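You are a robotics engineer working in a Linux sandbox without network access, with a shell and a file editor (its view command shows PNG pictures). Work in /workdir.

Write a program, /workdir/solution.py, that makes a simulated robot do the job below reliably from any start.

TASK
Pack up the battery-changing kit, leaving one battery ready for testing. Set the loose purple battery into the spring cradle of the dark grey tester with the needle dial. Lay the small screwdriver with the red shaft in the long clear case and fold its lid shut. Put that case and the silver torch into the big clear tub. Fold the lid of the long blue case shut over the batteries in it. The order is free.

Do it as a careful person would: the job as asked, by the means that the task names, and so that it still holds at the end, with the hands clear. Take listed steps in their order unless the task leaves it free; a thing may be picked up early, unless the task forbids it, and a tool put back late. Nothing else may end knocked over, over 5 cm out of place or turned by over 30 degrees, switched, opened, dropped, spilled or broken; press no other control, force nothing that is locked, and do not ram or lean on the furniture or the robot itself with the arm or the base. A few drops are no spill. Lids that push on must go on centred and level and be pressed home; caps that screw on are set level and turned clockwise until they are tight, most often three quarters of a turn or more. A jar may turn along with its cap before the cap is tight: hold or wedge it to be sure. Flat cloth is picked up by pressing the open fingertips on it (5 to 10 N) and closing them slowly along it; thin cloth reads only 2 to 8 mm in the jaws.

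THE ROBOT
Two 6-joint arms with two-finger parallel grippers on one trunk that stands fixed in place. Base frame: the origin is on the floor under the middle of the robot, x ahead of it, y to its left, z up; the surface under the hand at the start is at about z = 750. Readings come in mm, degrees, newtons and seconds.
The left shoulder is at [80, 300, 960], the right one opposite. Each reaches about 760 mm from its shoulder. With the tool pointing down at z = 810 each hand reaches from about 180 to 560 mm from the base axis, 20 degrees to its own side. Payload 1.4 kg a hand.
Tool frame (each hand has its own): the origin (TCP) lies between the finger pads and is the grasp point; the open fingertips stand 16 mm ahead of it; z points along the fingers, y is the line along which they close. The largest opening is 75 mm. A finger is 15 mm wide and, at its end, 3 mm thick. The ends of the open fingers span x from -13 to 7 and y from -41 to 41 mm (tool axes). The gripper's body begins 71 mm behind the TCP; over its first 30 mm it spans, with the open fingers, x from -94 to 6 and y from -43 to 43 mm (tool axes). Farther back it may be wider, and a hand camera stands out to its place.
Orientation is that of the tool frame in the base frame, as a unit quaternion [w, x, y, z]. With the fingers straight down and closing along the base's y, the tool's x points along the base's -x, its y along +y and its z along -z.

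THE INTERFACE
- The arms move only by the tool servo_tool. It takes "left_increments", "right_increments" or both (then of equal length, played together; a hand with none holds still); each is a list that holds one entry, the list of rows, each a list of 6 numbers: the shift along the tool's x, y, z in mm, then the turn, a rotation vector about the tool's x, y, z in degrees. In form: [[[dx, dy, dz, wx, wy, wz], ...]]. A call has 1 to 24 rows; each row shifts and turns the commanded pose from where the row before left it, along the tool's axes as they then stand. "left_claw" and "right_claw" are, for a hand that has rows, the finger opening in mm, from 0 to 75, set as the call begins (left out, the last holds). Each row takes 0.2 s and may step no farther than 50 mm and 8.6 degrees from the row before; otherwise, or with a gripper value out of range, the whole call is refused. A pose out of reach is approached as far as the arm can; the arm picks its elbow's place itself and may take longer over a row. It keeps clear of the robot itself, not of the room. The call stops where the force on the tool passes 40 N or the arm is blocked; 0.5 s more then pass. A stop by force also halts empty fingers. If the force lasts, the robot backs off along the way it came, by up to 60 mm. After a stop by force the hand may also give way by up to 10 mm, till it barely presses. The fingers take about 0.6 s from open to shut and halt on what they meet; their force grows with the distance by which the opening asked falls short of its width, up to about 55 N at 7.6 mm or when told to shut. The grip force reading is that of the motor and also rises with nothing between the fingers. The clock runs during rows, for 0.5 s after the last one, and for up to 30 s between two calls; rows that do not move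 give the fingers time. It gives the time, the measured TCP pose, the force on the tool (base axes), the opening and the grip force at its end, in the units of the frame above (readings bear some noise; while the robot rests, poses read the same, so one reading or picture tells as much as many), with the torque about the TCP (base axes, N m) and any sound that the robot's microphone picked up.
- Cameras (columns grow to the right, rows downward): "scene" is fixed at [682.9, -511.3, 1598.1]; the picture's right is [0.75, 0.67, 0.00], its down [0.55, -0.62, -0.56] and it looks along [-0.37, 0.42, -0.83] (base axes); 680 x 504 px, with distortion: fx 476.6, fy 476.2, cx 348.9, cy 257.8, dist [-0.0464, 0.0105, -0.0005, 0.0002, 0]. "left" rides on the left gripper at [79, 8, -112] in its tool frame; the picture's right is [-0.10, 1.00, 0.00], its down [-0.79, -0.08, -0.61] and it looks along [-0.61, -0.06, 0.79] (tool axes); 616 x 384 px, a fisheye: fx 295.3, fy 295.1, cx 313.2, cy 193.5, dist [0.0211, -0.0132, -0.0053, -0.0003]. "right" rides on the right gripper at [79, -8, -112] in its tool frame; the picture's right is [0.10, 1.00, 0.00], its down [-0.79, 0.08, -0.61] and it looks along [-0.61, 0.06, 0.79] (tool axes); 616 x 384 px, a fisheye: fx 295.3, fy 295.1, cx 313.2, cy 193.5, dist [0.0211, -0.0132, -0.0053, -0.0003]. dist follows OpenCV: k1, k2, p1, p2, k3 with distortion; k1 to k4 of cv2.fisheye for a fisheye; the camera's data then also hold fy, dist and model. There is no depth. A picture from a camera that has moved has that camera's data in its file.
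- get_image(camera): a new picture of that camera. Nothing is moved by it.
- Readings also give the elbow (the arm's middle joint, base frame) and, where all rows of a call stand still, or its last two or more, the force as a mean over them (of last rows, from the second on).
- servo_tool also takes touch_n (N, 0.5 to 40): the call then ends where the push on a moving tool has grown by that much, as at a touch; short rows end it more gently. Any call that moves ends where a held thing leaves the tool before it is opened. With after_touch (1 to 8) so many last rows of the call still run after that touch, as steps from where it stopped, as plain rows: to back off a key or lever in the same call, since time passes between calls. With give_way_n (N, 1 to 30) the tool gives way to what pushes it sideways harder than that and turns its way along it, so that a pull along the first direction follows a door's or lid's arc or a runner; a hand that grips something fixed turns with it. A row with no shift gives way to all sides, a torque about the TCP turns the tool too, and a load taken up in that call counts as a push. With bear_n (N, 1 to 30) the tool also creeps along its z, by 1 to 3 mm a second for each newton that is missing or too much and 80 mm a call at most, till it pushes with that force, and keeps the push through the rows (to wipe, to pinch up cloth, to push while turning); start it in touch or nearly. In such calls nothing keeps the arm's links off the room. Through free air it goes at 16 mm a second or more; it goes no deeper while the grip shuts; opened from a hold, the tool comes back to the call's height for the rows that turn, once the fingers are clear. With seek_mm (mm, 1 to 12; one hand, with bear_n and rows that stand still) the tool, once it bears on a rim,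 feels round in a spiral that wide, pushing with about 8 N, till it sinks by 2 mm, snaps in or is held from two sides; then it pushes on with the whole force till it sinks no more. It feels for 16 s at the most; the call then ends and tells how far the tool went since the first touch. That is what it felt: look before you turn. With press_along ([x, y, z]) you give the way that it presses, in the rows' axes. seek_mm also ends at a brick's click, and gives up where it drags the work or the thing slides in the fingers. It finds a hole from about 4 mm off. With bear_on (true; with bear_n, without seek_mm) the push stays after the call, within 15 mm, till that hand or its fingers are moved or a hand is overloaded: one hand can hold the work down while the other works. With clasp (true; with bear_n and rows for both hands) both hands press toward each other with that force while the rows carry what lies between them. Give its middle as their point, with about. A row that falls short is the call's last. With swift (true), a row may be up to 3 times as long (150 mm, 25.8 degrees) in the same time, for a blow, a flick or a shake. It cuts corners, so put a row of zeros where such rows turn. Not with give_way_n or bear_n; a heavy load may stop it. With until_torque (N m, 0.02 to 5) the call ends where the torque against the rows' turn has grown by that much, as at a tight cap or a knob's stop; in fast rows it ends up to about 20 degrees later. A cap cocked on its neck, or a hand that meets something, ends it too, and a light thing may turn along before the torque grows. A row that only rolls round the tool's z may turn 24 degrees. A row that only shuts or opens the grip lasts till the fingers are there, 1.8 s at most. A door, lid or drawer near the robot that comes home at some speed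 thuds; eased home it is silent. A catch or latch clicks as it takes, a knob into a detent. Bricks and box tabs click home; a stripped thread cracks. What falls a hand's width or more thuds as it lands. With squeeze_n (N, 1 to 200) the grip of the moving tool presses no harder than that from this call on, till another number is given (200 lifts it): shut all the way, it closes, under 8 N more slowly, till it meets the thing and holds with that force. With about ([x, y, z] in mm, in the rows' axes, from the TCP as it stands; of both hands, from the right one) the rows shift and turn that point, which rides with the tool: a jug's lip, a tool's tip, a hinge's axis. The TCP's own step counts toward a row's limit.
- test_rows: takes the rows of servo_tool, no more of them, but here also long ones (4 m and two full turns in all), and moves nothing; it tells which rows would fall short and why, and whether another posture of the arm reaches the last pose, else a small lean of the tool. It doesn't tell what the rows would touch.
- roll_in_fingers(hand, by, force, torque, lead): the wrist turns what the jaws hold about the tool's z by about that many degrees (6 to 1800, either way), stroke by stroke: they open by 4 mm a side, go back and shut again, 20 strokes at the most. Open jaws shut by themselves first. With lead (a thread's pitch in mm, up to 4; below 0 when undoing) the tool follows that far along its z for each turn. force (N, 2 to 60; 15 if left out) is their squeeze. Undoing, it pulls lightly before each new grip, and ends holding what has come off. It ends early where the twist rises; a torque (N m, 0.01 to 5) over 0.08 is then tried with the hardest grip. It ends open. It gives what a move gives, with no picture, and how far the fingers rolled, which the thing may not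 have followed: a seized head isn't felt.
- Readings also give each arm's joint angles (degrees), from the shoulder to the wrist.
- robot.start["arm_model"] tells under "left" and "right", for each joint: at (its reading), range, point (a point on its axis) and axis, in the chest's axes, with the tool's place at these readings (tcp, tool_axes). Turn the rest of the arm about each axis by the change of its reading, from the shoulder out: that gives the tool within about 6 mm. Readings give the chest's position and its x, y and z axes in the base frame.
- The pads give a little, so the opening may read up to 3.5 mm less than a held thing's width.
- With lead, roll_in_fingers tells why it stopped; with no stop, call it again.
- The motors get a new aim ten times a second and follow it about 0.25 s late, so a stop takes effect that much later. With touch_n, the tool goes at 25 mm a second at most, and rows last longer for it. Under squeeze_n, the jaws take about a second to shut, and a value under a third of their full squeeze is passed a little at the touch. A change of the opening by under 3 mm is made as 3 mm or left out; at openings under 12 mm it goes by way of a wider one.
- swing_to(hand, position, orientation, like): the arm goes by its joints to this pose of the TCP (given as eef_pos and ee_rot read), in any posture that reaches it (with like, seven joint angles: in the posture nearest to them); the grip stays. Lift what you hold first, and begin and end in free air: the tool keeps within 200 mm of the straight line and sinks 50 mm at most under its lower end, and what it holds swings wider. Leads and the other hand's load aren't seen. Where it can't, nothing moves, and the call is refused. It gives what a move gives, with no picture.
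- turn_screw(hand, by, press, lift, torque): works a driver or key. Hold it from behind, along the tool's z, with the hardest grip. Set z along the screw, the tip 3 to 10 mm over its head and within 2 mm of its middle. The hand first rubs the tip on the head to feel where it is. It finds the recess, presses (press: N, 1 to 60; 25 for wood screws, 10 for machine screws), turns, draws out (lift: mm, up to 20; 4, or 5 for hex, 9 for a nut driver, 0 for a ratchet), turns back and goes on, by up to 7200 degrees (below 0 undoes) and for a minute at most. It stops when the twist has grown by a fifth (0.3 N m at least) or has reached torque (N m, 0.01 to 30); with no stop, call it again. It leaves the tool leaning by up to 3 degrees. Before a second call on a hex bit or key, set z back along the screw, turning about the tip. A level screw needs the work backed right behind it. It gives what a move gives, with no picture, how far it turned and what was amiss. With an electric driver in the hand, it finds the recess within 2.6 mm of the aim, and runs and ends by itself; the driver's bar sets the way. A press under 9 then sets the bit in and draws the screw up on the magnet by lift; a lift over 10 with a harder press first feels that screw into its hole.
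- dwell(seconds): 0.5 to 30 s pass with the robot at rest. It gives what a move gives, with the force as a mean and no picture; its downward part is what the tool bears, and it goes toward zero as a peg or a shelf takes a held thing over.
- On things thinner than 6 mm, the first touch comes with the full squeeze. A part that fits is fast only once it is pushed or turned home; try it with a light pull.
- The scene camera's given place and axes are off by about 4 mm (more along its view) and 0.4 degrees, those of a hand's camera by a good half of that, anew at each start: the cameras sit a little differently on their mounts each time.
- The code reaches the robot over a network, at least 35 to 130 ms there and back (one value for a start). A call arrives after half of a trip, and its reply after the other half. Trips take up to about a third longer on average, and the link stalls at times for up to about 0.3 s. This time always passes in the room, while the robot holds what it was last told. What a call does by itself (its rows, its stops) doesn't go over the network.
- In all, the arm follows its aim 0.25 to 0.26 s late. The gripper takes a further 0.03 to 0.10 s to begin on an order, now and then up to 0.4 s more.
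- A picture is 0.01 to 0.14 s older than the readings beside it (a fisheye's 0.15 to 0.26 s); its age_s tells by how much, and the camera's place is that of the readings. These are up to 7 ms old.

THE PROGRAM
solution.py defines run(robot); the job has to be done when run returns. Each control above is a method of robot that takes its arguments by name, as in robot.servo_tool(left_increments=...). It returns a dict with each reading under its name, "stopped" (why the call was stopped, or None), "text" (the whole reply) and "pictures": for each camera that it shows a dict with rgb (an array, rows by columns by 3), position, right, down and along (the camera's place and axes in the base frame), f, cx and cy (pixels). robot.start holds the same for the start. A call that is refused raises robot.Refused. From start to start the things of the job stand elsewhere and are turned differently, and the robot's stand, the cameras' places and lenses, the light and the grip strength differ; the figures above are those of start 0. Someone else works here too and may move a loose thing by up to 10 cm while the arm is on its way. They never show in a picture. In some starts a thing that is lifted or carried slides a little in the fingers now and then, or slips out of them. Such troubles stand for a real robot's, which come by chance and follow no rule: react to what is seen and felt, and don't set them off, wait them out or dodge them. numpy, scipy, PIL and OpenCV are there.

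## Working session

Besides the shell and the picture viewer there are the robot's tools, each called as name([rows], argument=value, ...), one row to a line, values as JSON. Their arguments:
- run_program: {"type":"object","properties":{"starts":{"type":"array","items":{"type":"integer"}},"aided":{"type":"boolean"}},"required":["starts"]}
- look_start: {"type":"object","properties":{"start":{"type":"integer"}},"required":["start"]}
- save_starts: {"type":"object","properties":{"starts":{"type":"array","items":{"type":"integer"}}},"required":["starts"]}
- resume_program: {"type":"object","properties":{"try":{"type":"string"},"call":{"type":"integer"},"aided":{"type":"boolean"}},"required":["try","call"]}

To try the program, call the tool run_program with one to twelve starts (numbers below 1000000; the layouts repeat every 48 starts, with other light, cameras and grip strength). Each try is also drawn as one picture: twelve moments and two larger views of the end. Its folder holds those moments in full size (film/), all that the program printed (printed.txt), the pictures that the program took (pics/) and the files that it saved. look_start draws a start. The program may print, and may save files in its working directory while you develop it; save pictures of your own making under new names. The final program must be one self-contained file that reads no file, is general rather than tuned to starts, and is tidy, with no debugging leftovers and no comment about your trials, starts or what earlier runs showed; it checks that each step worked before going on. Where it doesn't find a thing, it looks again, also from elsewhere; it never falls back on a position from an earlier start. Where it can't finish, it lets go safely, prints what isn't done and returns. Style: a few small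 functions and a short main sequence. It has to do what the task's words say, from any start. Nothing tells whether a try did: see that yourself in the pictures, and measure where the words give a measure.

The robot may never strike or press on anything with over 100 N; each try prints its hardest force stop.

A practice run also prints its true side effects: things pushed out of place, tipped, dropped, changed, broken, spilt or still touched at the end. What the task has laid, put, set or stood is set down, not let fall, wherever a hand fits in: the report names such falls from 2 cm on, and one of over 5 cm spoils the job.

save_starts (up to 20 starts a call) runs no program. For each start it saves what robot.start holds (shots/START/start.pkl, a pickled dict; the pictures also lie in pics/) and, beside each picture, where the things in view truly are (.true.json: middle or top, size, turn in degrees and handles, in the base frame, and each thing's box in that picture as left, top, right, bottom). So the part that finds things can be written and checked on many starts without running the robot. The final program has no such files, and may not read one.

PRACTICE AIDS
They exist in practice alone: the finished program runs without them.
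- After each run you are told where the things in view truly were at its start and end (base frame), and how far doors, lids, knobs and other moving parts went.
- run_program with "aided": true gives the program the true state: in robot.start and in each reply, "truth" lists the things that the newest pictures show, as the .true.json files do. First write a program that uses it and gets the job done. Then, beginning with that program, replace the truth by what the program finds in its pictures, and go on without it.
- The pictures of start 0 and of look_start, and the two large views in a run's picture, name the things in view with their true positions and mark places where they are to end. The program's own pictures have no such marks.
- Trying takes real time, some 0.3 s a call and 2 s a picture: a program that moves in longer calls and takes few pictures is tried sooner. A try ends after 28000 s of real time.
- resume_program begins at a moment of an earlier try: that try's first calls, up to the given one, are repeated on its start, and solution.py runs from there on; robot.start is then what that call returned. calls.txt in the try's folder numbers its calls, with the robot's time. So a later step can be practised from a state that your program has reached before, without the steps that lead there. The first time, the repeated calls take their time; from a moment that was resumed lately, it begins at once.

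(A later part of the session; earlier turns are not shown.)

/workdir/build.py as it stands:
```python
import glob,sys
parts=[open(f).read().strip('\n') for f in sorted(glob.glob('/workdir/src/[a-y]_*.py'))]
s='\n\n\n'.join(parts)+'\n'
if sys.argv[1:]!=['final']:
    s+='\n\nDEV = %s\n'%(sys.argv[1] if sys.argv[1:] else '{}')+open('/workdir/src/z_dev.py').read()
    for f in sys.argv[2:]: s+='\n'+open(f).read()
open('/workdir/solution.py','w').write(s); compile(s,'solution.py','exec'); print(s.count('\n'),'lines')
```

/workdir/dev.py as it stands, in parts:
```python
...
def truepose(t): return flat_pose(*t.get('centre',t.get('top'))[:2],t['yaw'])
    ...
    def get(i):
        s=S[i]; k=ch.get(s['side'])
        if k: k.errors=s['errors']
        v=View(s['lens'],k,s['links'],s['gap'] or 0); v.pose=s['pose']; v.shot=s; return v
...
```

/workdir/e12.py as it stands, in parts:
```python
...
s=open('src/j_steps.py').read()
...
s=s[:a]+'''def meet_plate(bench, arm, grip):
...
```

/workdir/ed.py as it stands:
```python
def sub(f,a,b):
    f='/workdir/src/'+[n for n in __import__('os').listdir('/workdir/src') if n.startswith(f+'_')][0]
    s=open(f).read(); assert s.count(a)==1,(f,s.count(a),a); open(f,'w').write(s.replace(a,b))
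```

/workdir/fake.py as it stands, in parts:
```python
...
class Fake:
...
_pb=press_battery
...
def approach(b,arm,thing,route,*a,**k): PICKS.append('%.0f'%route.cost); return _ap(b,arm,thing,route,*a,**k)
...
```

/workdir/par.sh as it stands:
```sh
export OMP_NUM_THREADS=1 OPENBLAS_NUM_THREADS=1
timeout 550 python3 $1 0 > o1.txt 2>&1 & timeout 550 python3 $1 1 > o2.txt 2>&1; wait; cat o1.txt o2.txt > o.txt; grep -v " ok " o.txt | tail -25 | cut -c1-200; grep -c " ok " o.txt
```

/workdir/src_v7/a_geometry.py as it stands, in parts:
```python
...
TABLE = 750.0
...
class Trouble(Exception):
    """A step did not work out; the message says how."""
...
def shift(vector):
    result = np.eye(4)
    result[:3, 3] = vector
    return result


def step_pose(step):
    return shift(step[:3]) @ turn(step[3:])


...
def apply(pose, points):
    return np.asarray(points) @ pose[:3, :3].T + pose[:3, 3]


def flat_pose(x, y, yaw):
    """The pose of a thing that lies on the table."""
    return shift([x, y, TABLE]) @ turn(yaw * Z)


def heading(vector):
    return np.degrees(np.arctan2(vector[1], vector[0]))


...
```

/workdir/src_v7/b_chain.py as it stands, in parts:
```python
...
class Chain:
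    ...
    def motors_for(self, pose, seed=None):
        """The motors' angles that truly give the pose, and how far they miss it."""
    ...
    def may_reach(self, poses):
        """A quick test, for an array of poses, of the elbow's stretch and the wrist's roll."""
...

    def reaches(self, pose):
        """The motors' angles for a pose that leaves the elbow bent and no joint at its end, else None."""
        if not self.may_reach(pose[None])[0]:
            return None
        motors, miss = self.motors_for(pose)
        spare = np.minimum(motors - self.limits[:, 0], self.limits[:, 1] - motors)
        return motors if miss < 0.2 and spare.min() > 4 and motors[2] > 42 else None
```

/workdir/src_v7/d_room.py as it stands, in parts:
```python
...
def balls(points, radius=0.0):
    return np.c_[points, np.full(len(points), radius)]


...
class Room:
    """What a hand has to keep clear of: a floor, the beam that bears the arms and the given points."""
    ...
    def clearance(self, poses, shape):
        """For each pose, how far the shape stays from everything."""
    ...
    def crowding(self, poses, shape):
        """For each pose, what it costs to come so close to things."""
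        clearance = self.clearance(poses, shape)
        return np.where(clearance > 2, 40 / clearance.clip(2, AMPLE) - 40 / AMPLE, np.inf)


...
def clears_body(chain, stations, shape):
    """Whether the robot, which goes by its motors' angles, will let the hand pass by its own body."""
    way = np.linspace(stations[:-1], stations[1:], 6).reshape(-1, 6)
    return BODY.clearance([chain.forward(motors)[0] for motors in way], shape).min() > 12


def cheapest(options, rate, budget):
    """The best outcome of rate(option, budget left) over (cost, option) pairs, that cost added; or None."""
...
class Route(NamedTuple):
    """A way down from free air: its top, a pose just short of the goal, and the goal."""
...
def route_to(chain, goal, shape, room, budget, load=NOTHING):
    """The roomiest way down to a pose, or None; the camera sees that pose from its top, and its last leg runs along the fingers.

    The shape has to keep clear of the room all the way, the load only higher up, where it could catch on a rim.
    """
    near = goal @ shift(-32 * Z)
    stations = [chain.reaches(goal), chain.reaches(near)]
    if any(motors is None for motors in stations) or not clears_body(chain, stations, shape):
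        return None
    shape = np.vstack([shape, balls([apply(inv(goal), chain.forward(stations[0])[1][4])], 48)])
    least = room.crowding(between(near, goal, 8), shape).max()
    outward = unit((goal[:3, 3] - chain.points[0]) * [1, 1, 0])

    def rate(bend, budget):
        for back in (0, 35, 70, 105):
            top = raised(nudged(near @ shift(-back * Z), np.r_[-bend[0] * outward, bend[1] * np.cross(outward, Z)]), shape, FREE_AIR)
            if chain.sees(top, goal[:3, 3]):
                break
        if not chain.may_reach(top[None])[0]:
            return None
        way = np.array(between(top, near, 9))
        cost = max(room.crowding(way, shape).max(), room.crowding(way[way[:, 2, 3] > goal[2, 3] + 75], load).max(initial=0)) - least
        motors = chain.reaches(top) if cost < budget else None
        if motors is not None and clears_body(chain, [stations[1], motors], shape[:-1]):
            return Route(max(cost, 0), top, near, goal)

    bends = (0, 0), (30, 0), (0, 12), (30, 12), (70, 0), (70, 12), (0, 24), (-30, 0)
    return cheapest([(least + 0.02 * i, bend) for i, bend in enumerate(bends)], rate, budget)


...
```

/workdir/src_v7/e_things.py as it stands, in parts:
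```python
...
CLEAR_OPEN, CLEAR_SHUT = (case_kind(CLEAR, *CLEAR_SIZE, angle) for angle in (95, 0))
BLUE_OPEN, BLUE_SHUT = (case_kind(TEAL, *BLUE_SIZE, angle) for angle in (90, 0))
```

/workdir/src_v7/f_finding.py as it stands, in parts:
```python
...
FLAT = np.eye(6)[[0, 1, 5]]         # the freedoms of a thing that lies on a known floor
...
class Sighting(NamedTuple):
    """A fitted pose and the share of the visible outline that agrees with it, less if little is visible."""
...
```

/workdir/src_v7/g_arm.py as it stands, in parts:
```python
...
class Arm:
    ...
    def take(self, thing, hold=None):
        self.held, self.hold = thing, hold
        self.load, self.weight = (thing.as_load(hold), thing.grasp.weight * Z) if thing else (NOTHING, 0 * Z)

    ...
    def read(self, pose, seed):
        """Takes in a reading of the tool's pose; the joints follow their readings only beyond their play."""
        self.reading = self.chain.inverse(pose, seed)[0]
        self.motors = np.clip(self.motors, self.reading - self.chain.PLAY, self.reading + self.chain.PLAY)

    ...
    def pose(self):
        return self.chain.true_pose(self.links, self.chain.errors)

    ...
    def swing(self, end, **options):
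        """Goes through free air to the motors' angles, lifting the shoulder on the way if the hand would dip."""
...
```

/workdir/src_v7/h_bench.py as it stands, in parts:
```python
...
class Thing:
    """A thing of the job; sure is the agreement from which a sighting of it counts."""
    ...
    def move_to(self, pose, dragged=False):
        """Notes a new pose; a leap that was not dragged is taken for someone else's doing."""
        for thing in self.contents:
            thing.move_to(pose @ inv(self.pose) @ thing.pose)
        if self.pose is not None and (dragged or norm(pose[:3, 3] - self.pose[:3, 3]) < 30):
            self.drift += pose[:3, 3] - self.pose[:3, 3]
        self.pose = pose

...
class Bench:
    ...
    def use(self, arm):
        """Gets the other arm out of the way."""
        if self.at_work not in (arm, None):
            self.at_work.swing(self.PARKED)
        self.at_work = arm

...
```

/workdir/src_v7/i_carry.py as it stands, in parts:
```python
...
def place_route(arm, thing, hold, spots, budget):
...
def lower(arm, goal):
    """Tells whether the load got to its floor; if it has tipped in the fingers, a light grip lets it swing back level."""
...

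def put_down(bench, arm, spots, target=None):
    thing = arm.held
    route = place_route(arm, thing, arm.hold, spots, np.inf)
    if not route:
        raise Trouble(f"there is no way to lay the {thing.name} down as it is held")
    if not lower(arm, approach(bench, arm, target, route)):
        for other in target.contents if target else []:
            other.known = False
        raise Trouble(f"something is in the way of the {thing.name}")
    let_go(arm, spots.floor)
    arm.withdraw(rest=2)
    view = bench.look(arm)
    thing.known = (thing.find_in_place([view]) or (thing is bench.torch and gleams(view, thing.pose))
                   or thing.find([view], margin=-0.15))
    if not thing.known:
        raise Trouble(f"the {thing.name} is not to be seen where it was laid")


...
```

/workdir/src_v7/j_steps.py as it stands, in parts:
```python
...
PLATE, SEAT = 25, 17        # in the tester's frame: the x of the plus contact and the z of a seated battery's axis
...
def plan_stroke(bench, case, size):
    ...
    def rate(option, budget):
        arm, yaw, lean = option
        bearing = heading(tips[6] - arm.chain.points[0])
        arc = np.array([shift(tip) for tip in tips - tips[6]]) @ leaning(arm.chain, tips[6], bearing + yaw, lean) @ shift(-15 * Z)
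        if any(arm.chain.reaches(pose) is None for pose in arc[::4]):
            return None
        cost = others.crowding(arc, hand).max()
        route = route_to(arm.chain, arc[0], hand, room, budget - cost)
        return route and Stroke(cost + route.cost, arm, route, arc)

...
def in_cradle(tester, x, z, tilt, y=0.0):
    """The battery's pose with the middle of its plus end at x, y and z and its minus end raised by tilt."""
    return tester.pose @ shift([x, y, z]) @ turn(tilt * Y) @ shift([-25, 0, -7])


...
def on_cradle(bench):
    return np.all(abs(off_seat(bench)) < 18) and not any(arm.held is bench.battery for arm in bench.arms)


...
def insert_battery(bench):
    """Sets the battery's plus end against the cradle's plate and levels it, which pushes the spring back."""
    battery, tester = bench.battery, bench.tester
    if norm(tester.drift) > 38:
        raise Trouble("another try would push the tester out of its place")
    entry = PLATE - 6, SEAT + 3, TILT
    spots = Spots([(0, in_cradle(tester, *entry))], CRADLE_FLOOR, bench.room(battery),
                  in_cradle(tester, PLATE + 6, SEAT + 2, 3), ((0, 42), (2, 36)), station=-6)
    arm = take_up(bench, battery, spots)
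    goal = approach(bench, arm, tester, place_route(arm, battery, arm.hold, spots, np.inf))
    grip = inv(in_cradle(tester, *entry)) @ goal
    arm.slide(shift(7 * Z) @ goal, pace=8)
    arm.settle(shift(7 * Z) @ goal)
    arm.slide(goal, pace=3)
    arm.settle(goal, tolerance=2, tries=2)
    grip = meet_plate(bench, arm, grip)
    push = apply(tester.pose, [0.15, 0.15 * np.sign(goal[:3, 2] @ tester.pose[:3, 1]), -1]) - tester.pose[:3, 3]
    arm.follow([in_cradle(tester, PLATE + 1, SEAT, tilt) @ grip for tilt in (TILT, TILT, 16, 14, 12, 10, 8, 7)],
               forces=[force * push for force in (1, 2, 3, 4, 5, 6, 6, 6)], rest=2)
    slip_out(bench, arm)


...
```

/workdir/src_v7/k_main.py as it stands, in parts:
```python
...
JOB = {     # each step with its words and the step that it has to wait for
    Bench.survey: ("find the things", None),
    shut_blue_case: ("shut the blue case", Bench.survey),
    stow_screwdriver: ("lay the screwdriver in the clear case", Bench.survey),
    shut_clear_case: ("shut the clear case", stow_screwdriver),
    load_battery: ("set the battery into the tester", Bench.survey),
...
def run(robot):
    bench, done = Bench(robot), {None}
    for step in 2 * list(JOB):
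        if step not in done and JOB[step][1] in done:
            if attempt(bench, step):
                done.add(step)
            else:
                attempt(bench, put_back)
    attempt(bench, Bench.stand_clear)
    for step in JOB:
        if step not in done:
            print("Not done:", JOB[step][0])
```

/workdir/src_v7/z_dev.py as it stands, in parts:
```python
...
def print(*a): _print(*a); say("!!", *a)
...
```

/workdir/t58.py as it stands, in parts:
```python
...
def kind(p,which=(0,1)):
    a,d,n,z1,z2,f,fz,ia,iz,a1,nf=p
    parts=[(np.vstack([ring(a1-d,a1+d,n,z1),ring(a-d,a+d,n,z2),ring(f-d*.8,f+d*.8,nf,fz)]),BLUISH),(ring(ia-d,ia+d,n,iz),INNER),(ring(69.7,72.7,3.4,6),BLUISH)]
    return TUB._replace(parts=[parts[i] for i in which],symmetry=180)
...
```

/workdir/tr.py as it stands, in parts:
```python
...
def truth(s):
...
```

```bash
cd /workdir && cat ed.py; grep -n "reaches(" src/*.py *.py | grep -v "^solution\|^t[0-9]\|^e[0-9]" ; python3 - <<'EOF'
exec(open('ed.py').read())
sub('b','''    def reaches(self, pose):
        """The motors' angles for a pose that leaves the elbow bent and no joint at its end, else None."""
        if not self.may_reach(pose[None])[0]:
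            return None
        motors, miss = self.motors_for(pose)
        spare = np.minimum(motors - self.limits[:, 0], self.limits[:, 1] - motors)
        return motors if miss < 0.2 and spare.min() > 4 and motors[2] > 42 else None
''','''    def reach(self, pose):
        """The motors' angles for a pose, and what it costs to come so near to a straight elbow or a joint's end."""
        if not self.may_reach(pose[None])[0]:
            return None, np.inf
        motors, miss = self.motors_for(pose)
        spare = np.minimum(motors - self.limits[:, 0], self.limits[:, 1] - motors).min()
        if miss > 0.2 or spare < 3 or motors[2] < 33:
            return None, np.inf
        return motors, (max(0, 44 - motors[2]) ** 2 + max(0, 8 - spare) ** 2) / 2
''')
sub('d','''    stations = [chain.reaches(goal), chain.reaches(near)]
    if any(motors is None for motors in stations) or not clears_body(chain, stations, shape):
        return None
''','''    stations, efforts = zip(chain.reach(goal), chain.reach(near))
    if max(efforts) >= budget or not clears_body(chain, stations, shape):
        return None
''')
sub('d','''        motors = chain.reaches(top) if cost < budget else None
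        if motors is not None and clears_body(chain, [stations[1], motors], shape[:-1]):
            return Route(max(cost, 0), top, near, goal)
''','''        motors, effort = chain.reach(top) if cost < budget else (None, np.inf)
        if effort < budget and clears_body(chain, [stations[1], motors], shape[:-1]):
            return Route(max(cost, 0) + effort, top, near, goal)
''')
sub('d','''cheapest([(least + 0.02 * i, bend) for i''','''cheapest([(least + max(efforts) + 0.02 * i, bend) for i''')
sub('j','''        if any(arm.chain.reaches(pose) is None for pose in arc[::4]):
            return None
        cost = others.crowding(arc, hand).max()
        route = route_to(arm.chain, arc[0], hand, room, budget - cost)
''','''        cost = max(arm.chain.reach(pose)[1] for pose in arc[4::4]) + others.crowding(arc, hand).max()
        route = route_to(arm.chain, arc[0], hand, room, budget - cost) if cost < budget else None
''')
sub('i','''def put_down(bench, arm, spots, target=None):
    thing = arm.held
    route = place_route(arm, thing, arm.hold, spots, np.inf)
    if not route:
        raise Trouble(f"there is no way to lay the {thing.name} down as it is held")
    if not lower(arm, approach(bench, arm, target, route)):
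''','''def bring(bench, arm, spots, target):
    """Carries the load till just short of one of the spots, and gives the tool's pose there."""
    route = place_route(arm, arm.held, arm.hold, spots, np.inf)
    if not route:
        raise Trouble(f"there is no way to lay the {arm.held.name} down as it is held")
    return approach(bench, arm, target, route)


def put_down(bench, arm, spots, target=None):
    thing = arm.held
    if not lower(arm, bring(bench, arm, spots, target)):
''')
sub('j','''approach(bench, arm, tester, place_route(arm, battery, arm.hold, spots, np.inf))''','''bring(bench, arm, spots, tester)''')
EOF
sed -i 's/arm.chain.reaches(\([a-z.]*\))/arm.chain.reach(\1)[0]/g' t73.py; python3 t73.py | head -20
```

```text
def sub(f,a,b):
    f='/workdir/src/'+[n for n in __import__('os').listdir('/workdir/src') if n.startswith(f+'_')][0]
    s=open(f).read(); assert s.count(a)==1,(f,s.count(a),a); open(f,'w').write(s.replace(a,b))
src/b_chain.py:105:    def reaches(self, pose):
src/d_room.py:120:    stations = [chain.reaches(goal), chain.reaches(near)]
src/d_room.py:136:        motors = chain.reaches(top) if cost < budget else None
src/j_steps.py:54:        if any(arm.chain.reaches(pose) is None for pose in arc[::4]):
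7.554920606234461 [[ -0.93   0.    -0.37 -13.91]
 [  0.     1.     0.     0.  ]
 [  0.37   0.    -0.93  18.12]
 [  0.     0.     0.     1.  ]]
6.304920606234461 [ 33.24  73.39  42.59  26.01 101.99 -72.74] [ 33.93  64.2   55.23  22.7  102.4  -72.17] [ 34.2   49.21  60.36  32.62 102.56 -71.95]
[3. 0. 0. 0. 0. 0.] 10.1
[0. 3. 0. 0. 0. 0.] 6.7
[0. 0. 3. 0. 0. 0.] 11.4
[0. 0. 0. 2. 0. 0.] 39.6
[0. 0. 0. 0. 2. 0.] 5.8
[0. 0. 0. 0. 0. 2.] 10.4
[-3. -0. -0. -0. -0. -0.] 7.0
[-0. -3. -0. -0. -0. -0.] 10.7
[-0. -0. -3. -0. -0. -0.] 3.9
[-0. -0. -0. -2. -0. -0.] 5.3
[-0. -0. -0. -0. -2. -0.] 15.4
[-0. -0. -0. -0. -0. -2.] 5.1
30 [511.17]
35 [507.5]
38 [504.83]
```

```bash
cd /workdir && cp o.txt o_before.txt; cat t62.py; bash par.sh fake.py; python3 - <<'EOF'
import re
def rd(f): return {int(l.split()[0]):l.split(' sim ')[0] for l in open(f) if ' ok ' in l}
a,b=rd('/workdir/o_before.txt'),rd('/workdir/o.txt')
for n in sorted(a):
    if a[n]!=b.get(n): print(a[n],'\n',b.get(n))
EOF
```

```text
# fake run with one thing displaced by up to 100 mm (random), to test planning robustness
exec(open("fake.py").read().split("if __name__")[0])
def run1(n,who,d,yaw=0):
    global PICKS
    r=Fake(n); b=Bench(r); T=truth(n); PICKS=[]; t=time.time()
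    for th,nm in zip(b.things,('small screwdriver','torch','doubtful battery','clear case','blue case','tester cradle','clear plastic tub')): th.pose=truepose(T[nm]); th.known=True
    for a in b.arms: a.chain.errors[16]=-1
    e=b.tester.pose[0,3]-369; b.area=(e,-720),(e+600,620)
    th=getattr(b,who); new=shift([*d,0])@th.pose@turn(yaw*Z)
    if b.room(th).clearance([new],balls(th.kind.bulk))[0]<12 or apply(new,th.kind.bulk)[:,0].min()<e+5: return False
    th.pose=new
    for a in b.arms:
        for l in [b.PARKED]: a.swing(l)
    t0=r.t; ok=[attempt(b,st,1) for st in list(JOB)[1:]]
    print(n,'ok' if all(ok) else ok,who,np.round(d),new[:2,3].round(),' '.join(PICKS),'cpu %.1f'%(time.time()-t),flush=True); return True
if __name__=='__main__':
  if len(sys.argv)>2: run1(int(sys.argv[1]),sys.argv[2],np.array(eval(sys.argv[3])))
  else:
    for n in range(int(sys.argv[1]),48,2):
        rng=np.random.default_rng(n+int(open('seed.txt').read()))
        while True:
            a=rng.uniform(0,2*np.pi)
            if run1(n,rng.choice(['tub','tub','torch','battery','screwdriver','clear_case','tester','blue_case']),rng.uniform(50,100)*np.array([np.cos(a),np.sin(a)]),rng.uniform(-15,15)): break
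48
0 ok 0 screw:l 0 3 0 batte:l 1 0 batte:l 0 3 3 clear:l 0 0 clear:r 0 2 torch:r 0 1 
 0 ok 0 screw:l 0 3 0 batte:l 2 0 batte:l 0 3 4 clear:l 0 0 clear:r 0 2 torch:r 0 1
2 ok 0 screw:l 0 3 0 batte:l 1 0 batte:l 0 3 4 clear:l 0 0 clear:r 0 8 torch:r 0 1 
 2 ok 0 screw:l 0 3 0 batte:l 0 0 batte:l 0 3 4 clear:l 0 0 clear:r 0 7 torch:r 0 2
4 ok 0 screw:r 0 3 0 batte:l 0 1 batte:l 0 4 6 clear:l 0 0 clear:r 0 5 torch:r 0 6 
 4 ok 0 screw:r 0 3 0 batte:l 0 1 batte:l 1 4 5 clear:l 0 0 clear:r 0 5 torch:r 0 6
5 ok 0 screw:l 0 3 0 batte:l 1 3 3 clear:l 0 12 torch:l 0 2 
 5 ok 0 screw:l 0 3 0 batte:l 1 3 3 clear:l 0 12 torch:l 1 2
8 ok 0 screw:l 10 0 screw:l 0 3 1 batte:l 4 3 3 clear:l 0 5 torch:r 6 1 
 8 ok 0 screw:l 10 0 screw:l 0 3 1 batte:l 4 3 3 clear:l 0 6 torch:r 6 1
11 ok 0 screw:l 0 3 2 batte:l 0 6 3 clear:l 0 0 clear:r 0 2 torch:r 0 1 
 11 ok 0 screw:l 0 3 2 batte:l 0 6 6 clear:l 0 0 clear:r 0 2 torch:r 0 1
15 ok 0 screw:l 0 3 0 batte:l 0 5 3 clear:l 0 0 clear:r 0 2 torch:r 0 1 
 15 ok 0 screw:l 0 3 0 batte:l 0 5 3 clear:l 0 0 clear:r 0 2 torch:r 1 1
16 ok 0 screw:l 1 3 0 batte:l 0 0 batte:l 0 3 3 clear:l 0 10 torch:r 1 3 
 16 ok 0 screw:l 1 3 0 batte:l 0 0 batte:l 0 3 3 clear:l 0 11 torch:r 1 3
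20 ok 0 screw:l 0 3 0 batte:l 10 0 batte:l 0 3 3 clear:l 0 0 clear:r 0 10 torch:r 0 12 
 20 ok 0 screw:l 0 3 0 batte:l 10 0 batte:l 0 3 3 clear:l 0 0 clear:r 0 10 torch:r 0 13
22 ok 0 screw:l 2 3 0 batte:l 0 0 batte:l 0 3 3 clear:r 0 3 torch:r 1 1 
 22 ok 0 screw:l 2 3 0 batte:l 0 0 batte:l 0 3 4 clear:r 0 3 torch:r 1 3
23 ok 0 screw:l 0 3 0 batte:l 3 0 batte:l 0 3 3 clear:l 0 0 clear:r 0 9 torch:r 1 2 
 23 ok 0 screw:l 0 3 0 batte:l 3 0 batte:l 0 3 3 clear:l 0 0 clear:r 0 8 torch:r 1 5
25 ok 0 screw:l 1 3 3 batte:l 1 0 batte:l 0 4 3 clear:r 0 0 clear:r 0 2 torch:r 1 1 
 25 ok 0 screw:l 1 3 3 batte:l 1 0 batte:l 0 4 3 clear:l 0 0 clear:r 0 2 torch:r 1 1
26 ok 0 screw:l 0 3 0 batte:l 1 0 batte:l 0 3 3 clear:l 0 0 clear:r 0 4 torch:r 0 1 
 26 ok 0 screw:l 0 3 0 batte:l 4 0 batte:l 0 3 3 clear:l 0 0 clear:r 0 5 torch:r 0 1
27 ok 0 screw:l 2 3 0 batte:l 0 0 batte:l 0 4 3 clear:r 1 2 torch:r 0 1 
 27 ok 0 screw:l 2 3 0 batte:l 0 0 batte:l 0 4 3 clear:r 2 2 torch:r 0 1
30 ok 0 screw:l 0 3 0 batte:l 1 0 batte:l 0 4 3 clear:l 0 0 clear:r 0 2 torch:r 0 1 
 30 ok 0 screw:l 0 3 0 batte:l 1 0 batte:l 0 4 3 clear:l 0 0 clear:r 0 4 torch:r 0 1
33 ok 0 screw:l 0 3 0 batte:l 0 0 batte:l 0 4 4 clear:l 0 0 clear:r 0 2 torch:r 0 1 
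 33 ok 0 screw:l 0 3 0 batte:l 0 0 batte:l 0 4 4 clear:l 0 0 clear:r 0 3 torch:r 0 1
34 ok 0 screw:l 0 3 0 batte:l 0 0 batte:l 0 3 3 clear:l 0 8 torch:r 0 1 
 34 ok 0 screw:l 0 3 0 batte:l 1 0 batte:l 0 3 3 clear:l 0 8 torch:r 0 1
36 ok 0 screw:l 0 3 2 batte:l 5 4 3 clear:l 0 0 clear:r 0 2 torch:r 2 1 
 36 ok 0 screw:l 0 3 2 batte:l 5 4 3 clear:l 0 0 clear:r 0 2 torch:r 2 3
38 ok 0 screw:l 0 3 0 batte:l 4 5 4 clear:l 0 0 clear:r 0 4 torch:r 0 3 
 38 ok 0 screw:l 0 3 0 batte:l 5 5 4 clear:l 0 0 clear:r 0 4 torch:r 0 3
39 ok 0 screw:l 0 3 0 batte:l 0 4 3 clear:l 0 5 torch:l 0 3 
 39 ok 0 screw:l 0 3 0 batte:l 2 4 3 clear:l 0 5 torch:l 0 3
40 ok 0 screw:l 0 3 0 batte:l 1 0 batte:l 0 4 4 clear:l 1 0 clear:r 0 4 torch:r 0 3 
 40 ok 0 screw:l 0 3 0 batte:l 1 0 batte:l 0 4 4 clear:l 0 0 clear:r 0 4 torch:r 1 3
41 ok 0 screw:l 0 3 0 batte:l 1 0 batte:l 0 4 3 clear:l 0 0 clear:r 0 2 torch:r 2 1 
 41 ok 0 screw:l 0 3 0 batte:l 1 0 batte:l 0 4 5 clear:l 0 0 clear:r 0 2 torch:r 2 1
42 ok 1 screw:r 0 10 0 batte:l 17 5 8 clear:l 1 0 clear:r 0 3 torch:r 0 5 
 42 ok 1 screw:r 0 10 0 batte:l 17 5 5 clear:l 1 0 clear:r 0 3 torch:r 0 5
43 ok 0 screw:l 3 3 0 batte:l 0 4 3 clear:l 0 12 torch:l 0 2 
 43 ok 0 screw:l 3 3 0 batte:l 0 4 3 clear:l 0 15 torch:r 0 3
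44 ok 0 screw:l 0 3 0 batte:l 0 4 3 clear:l 0 0 clear:r 0 2 torch:r 0 1 
 44 ok 0 screw:l 0 3 0 batte:l 0 4 3 clear:l 0 0 clear:r 0 3 torch:r 0 1
45 ok 0 screw:l 2 4 0 batte:l 1 0 batte:l 0 5 3 clear:l 0 0 clear:r 0 2 torch:r 0 1 
 45 ok 0 screw:l 2 4 0 batte:l 1 1 batte:l 0 5 3 clear:l 0 0 clear:r 0 2 torch:r 0 1
47 ok 0 screw:l 0 3 0 batte:l 4 0 batte:l 0 3 3 clear:l 0 0 clear:r 0 4 torch:r 0 3 
 47 ok 0 screw:l 0 3 0 batte:l 4 0 batte:l 0 3 3 clear:l 0 0 clear:r 0 4 torch:r 1 3
```

```bash
cd /workdir && cat > t74.py <<'EOF'
# fuzz: fake robot with a true world, noisy holds, slips and moves; looks for crashes
exec(open("fake.py").read().split("if __name__")[0])
import traceback
W={}; rng=None; B=None
def noisy(p,s=0.7): return p@step_pose(rng.normal(size=6)*[s,s,0,0,0,s])
def find(s,views,area=None,margin=0,freedoms=FLAT):
    if rng.random()<0.03 or any(a.held is s for a in B.arms): return False
    s.move_to(noisy(W[s.name])); s.known=True; return True
Thing.find=find
def seek(b,t):
    for arm in [a for a in b.arms if a.held] or b.arms[:1]:
        b.use(arm); arm.swing(b.LOOKOUTS[0],claw=None if arm.held else 75)
    return t.find([]) or t.find([])
Bench.seek=seek
def fit_outline(kind,pose,*a): return Sighting(pose,float(any(kind is k for k in (CLEAR_SHUT,BLUE_SHUT))))
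def scatter(th,p,r,yaw):
    for _ in range(40):
        a=rng.uniform(0,6.3); new=flat_pose(*(p[:2,3]+rng.uniform(0,r)*np.array([np.cos(a),np.sin(a)])),heading(p[:3,0])+rng.uniform(-yaw,yaw))
        room=Room([apply(W[t.name],t.kind.bulk) for t in B.things if t is not th])
        if room.clearance([new],balls(th.kind.bulk))[0]>4 and apply(new,th.kind.bulk)[:,0].min()>B.area[0][0]+5: return new
_lg=let_go
def let_go(arm,base):
    th=arm.held; _lg(arm,base); W[th.name]=noisy(th.pose,2)
    if base>TABLE+9: W[th.name]=in_cradle(B.tester,PLATE,SEAT+2,4)
def press_battery(b): _pb(b); W['battery']=W['tester']@shift([0,0,10])
_drag2=drag_tub
def drag_tub(b,m):
    W['tub']=shift(m)@W['tub']
    for t in b.tub.contents: W[t.name]=shift(m)@W[t.name]
    b.robot.shifted=True; _cf=b.confirm; b.confirm=lambda *a:np.eye(4)
    try: _drag2(b,m)
    finally: del b.confirm
_pick2=pick
def pick(b,th,plan):
    _pick2(b,th,plan); a=plan.arm; a.take(th,a.hold@step_pose(rng.normal(size=6)*[1.5,0,1.5,0,1,0]))
    if rng.random()<0.12:
        new=scatter(th,th.pose,40,30)
        if new is not None: W[th.name]=new; b.robot.gap[a.side]=0; PICKS.append('SLIP')
_ap2=approach
def approach(b,arm,th,route,*a,**k):
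    if th and rng.random()<0.04 and W[th.name][2,3]<TABLE+1 and not th.contents and not (th is b.tester and on_cradle(b)):
        new=scatter(th,W[th.name],100,15)
        if new is not None: W[th.name]=new; PICKS.append('MOVE:'+th.name[:5])
    return _ap2(b,arm,th,route,*a,**k)
_init=Bench.__init__
def init(b,r):
    global B; _init(b,r); B=b
Bench.__init__=init
def survey(b):
    T=truth(N)
    for th,nm in zip(b.things,('small screwdriver','torch','doubtful battery','clear case','blue case','tester cradle','clear plastic tub')): W[th.name]=th.pose=truepose(T[nm]); th.known=True
    for a in b.arms: a.chain.errors[16]=-1; a.chain.errors[12:15]=rng.normal(size=3)*[6,6,3]; a.swing(b.PARKED)
    e=b.tester.pose[0,3]-369; b.area=(e,-720),(e+600,620)
old=Bench.survey; JOB={(survey if k is old else k):(v[0],survey if v[1] is old else v[1]) for k,v in JOB.items()}
_p=print; MSG=[]
def print(*a,**k): MSG.append(' '.join(map(str,a)))
seed=int(open('seed.txt').read())
for N in (range(int(sys.argv[1]),48,2) if len(sys.argv)==2 else map(int,sys.argv[2:])):
    rng=np.random.default_rng(N+seed); PICKS=[]; MSG.clear(); t=time.time()
    try: run(Fake(N)); bad=[m for m in MSG if 'Not done' in m]
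    except Exception: bad=[traceback.format_exc()[-600:]]
    _p(N,'BAD %s %s'%(bad,list(dict.fromkeys(MSG))) if bad else 'ok',' '.join(p for p in PICKS if not p.isdigit()),'cpu %.0f'%(time.time()-t),flush=True)
EOF
echo 1000 > seed.txt; sed -i 's/cut -c1-200/cut -c1-${W:-200}/' par.sh; W=700 bash par.sh t74.py
```

```text
2 BAD ['Not done: set the battery into the tester'] ['load_battery: the battery slipped out of the fingers', 'load_battery: the tester is not where it was', 'load_battery: neither hand can take the battery to its place', 'Not done: set the battery into the tester'] screw:l batte:l SLIP batte:l batte:l MOVE:teste clear:l clear:r torch:r cpu 22
42 BAD ['Not done: set the battery into the tester'] ['load_battery: the tester is not where it was', 'load_battery: neither hand can take the battery to its place', 'stow_torch: the torch is not where it was', 'Not done: set the battery into the tester'] screw:r batte:l MOVE:teste clear:l clear:r torch:r MOVE:torch torch:r cpu 12
43 BAD ['Not done: lay the screwdriver in the clear case', 'Not done: shut the clear case', 'Not done: put the clear case into the tub'] ['stow_screwdriver: the screwdriver is not where it was', 'stow_screwdriver: neither hand can take the screwdriver to its place', 'load_battery: the tester is not where it was', 'Not done: lay the screwdriver in the clear case', 'Not done: shut the clear case', 'Not done: put the clear case into the tub'] screw:l MOVE:screw batte:l MOVE:teste torch:r cpu 27
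45
```

```bash
cd /workdir && cat t70.py | head -30; python3 t70.py 2>&1 | tail -30 | cut -c1-200
```

```text
exec(open("dev.py").read())
import os
for run in sorted(glob.glob('runs/01[4-9]_*')+glob.glob('runs/02*_*')):
    if not os.path.exists(run+'/shots.pkl') or '018_start17' in run: continue
    st,S=pickle.load(open(run+'/shots.pkl','rb')); last={}; ever=set()
    for i,s in enumerate(S):
        if s['held']: ever.add(s['held'].split()[-1])
        for t in s['truth'] or []:
            n=t['name']
            if 'centre' not in t or n not in ('torch','clear plastic tub','battery tester','clear case','blue case','small screwdriver','doubtful battery'): continue
            c=np.array(t['centre'],float)
            if n in last and norm((c-last[n][0])[:2])>25 and n.split()[-1] not in ever:
                j=last[n][1]; hands=[(k,(S[k]['pose']@shift([0,0,0]))[:3,3].round().tolist()) for k in range(j,i+1) if S[k]['side']]
                print(run[5:],n,last[n][0],'->',c,'yaw',last[n][2],t['yaw'],'shots',j,i,'cams',hands[-3:])
            last[n]=c,i,t['yaw']
015_start14 torch [ 304. -280.  772.] -> [ 347. -204.  772.] yaw 73.0 70.0 shots 50 51 cams [(51, [272.0, -381.0, 915.0])]
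015_start9 clear plastic tub [516.  70. 808.] -> [516.  44. 808.] yaw 174.0 166.0 shots 31 32 cams [(31, [499.0, 363.0, 945.0]), (32, [498.0, 401.0, 893.0])]
015_start9 torch [212. 110. 772.] -> [222.  22. 772.] yaw -89.0 -87.0 shots 44 45 cams [(45, [243.0, 208.0, 907.0])]
016_start14 clear plastic tub [ 549. -145.  808.] -> [ 566. -194.  808.] yaw -179.0 -179.0 shots 2 3 cams [(2, [363.0, -206.0, 1058.0]), (3, [424.0, -400.0, 1041.0])]
016_start9 clear plastic tub [516.  71. 808.] -> [455. 124. 808.] yaw 176.0 176.0 shots 10 11 cams [(11, [414.0, 207.0, 996.0])]
017_start22 battery tester [638.  17. 764.] -> [550.  32. 764.] yaw -89.0 -96.0 shots 28 29 cams [(28, [553.0, 164.0, 864.0]), (29, [537.0, 115.0, 1017.0])]
018_start4 clear plastic tub [ 642. -234.  808.] -> [ 725. -287.  808.] yaw 0.0 1.0 shots 14 15 cams [(15, [334.0, -26.0, 999.0])]
021_start24 torch [ 282. -275.  772.] -> [ 293. -349.  772.] yaw -76.0 -76.0 shots 53 54 cams [(54, [242.0, -175.0, 916.0])]
022_start27 clear plastic tub [ 438. -181.  808.] -> [ 493. -207.  808.] yaw -80.0 -80.0 shots 14 15 cams [(15, [208.0, 69.0, 1003.0])]
022_start27 battery tester [590.  32. 764.] -> [556.  28. 764.] yaw -89.0 -83.0 shots 38 39 cams [(38, [481.0, 113.0, 893.0]), (39, [354.0, -140.0, 1007.0])]
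022_start32 battery tester [589.  78. 764.] -> [548.  84. 764.] yaw -85.0 -81.0 shots 39 40 cams [(39, [498.0, 178.0, 883.0]), (40, [400.0, 76.0, 1032.0])]
022_start32 battery tester [548.  84. 764.] -> [520. 229. 852.] yaw -81.0 -82.0 shots 45 46 cams [(46, [515.0, 335.0, 979.0])]
022_start32 battery tester [520. 229. 852.] -> [517. 203. 800.] yaw -82.0 -72.0 shots 47 48 cams [(48, [441.0, 202.0, 960.0])]
022_start32 battery tester [517. 203. 800.] -> [449. 194. 764.] yaw -72.0 -80.0 shots 61 62 cams [(62, [519.0, 333.0, 978.0])]
```

```bash
cd /workdir && sed -i "s#glob.glob('runs/01\[4-9\]_\*')+glob.glob('runs/02\*_\*')#glob.glob('runs/0[34]*_*')#" t70.py; python3 t70.py 2>&1 | tail -30 | cut -c1-170; python3 build.py "dict(states=1)"
```

```text
033_start38 doubtful battery [669. 171. 757.] -> [713. 144. 757.] yaw 56.0 58.0 shots 31 32 cams [(32, [372.0, 199.0, 1047.0])]
033_start38 torch [344. -84. 772.] -> [ 388. -155.  772.] yaw -68.0 -65.0 shots 52 53 cams [(53, [305.0, 6.0, 910.0])]
039_start34 torch [282. -41. 772.] -> [148. 120.  63.] yaw 93.0 -58.0 shots 66 67 cams [(67, [194.0, 87.0, 1092.0])]
039_start41 clear plastic tub [ 429. -170.  808.] -> [ 494. -209.  808.] yaw 2.0 1.0 shots 61 62 cams [(61, [300.0, 160.0, 1027.0]), (62, [246.0, 144.0, 1004.0])]
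039_start44 torch [ 275. -187.  772.] -> [ 351. -202.  765.] yaw 87.0 73.0 shots 64 65 cams [(65, [278.0, -281.0, 915.0])]
1941 lines
```

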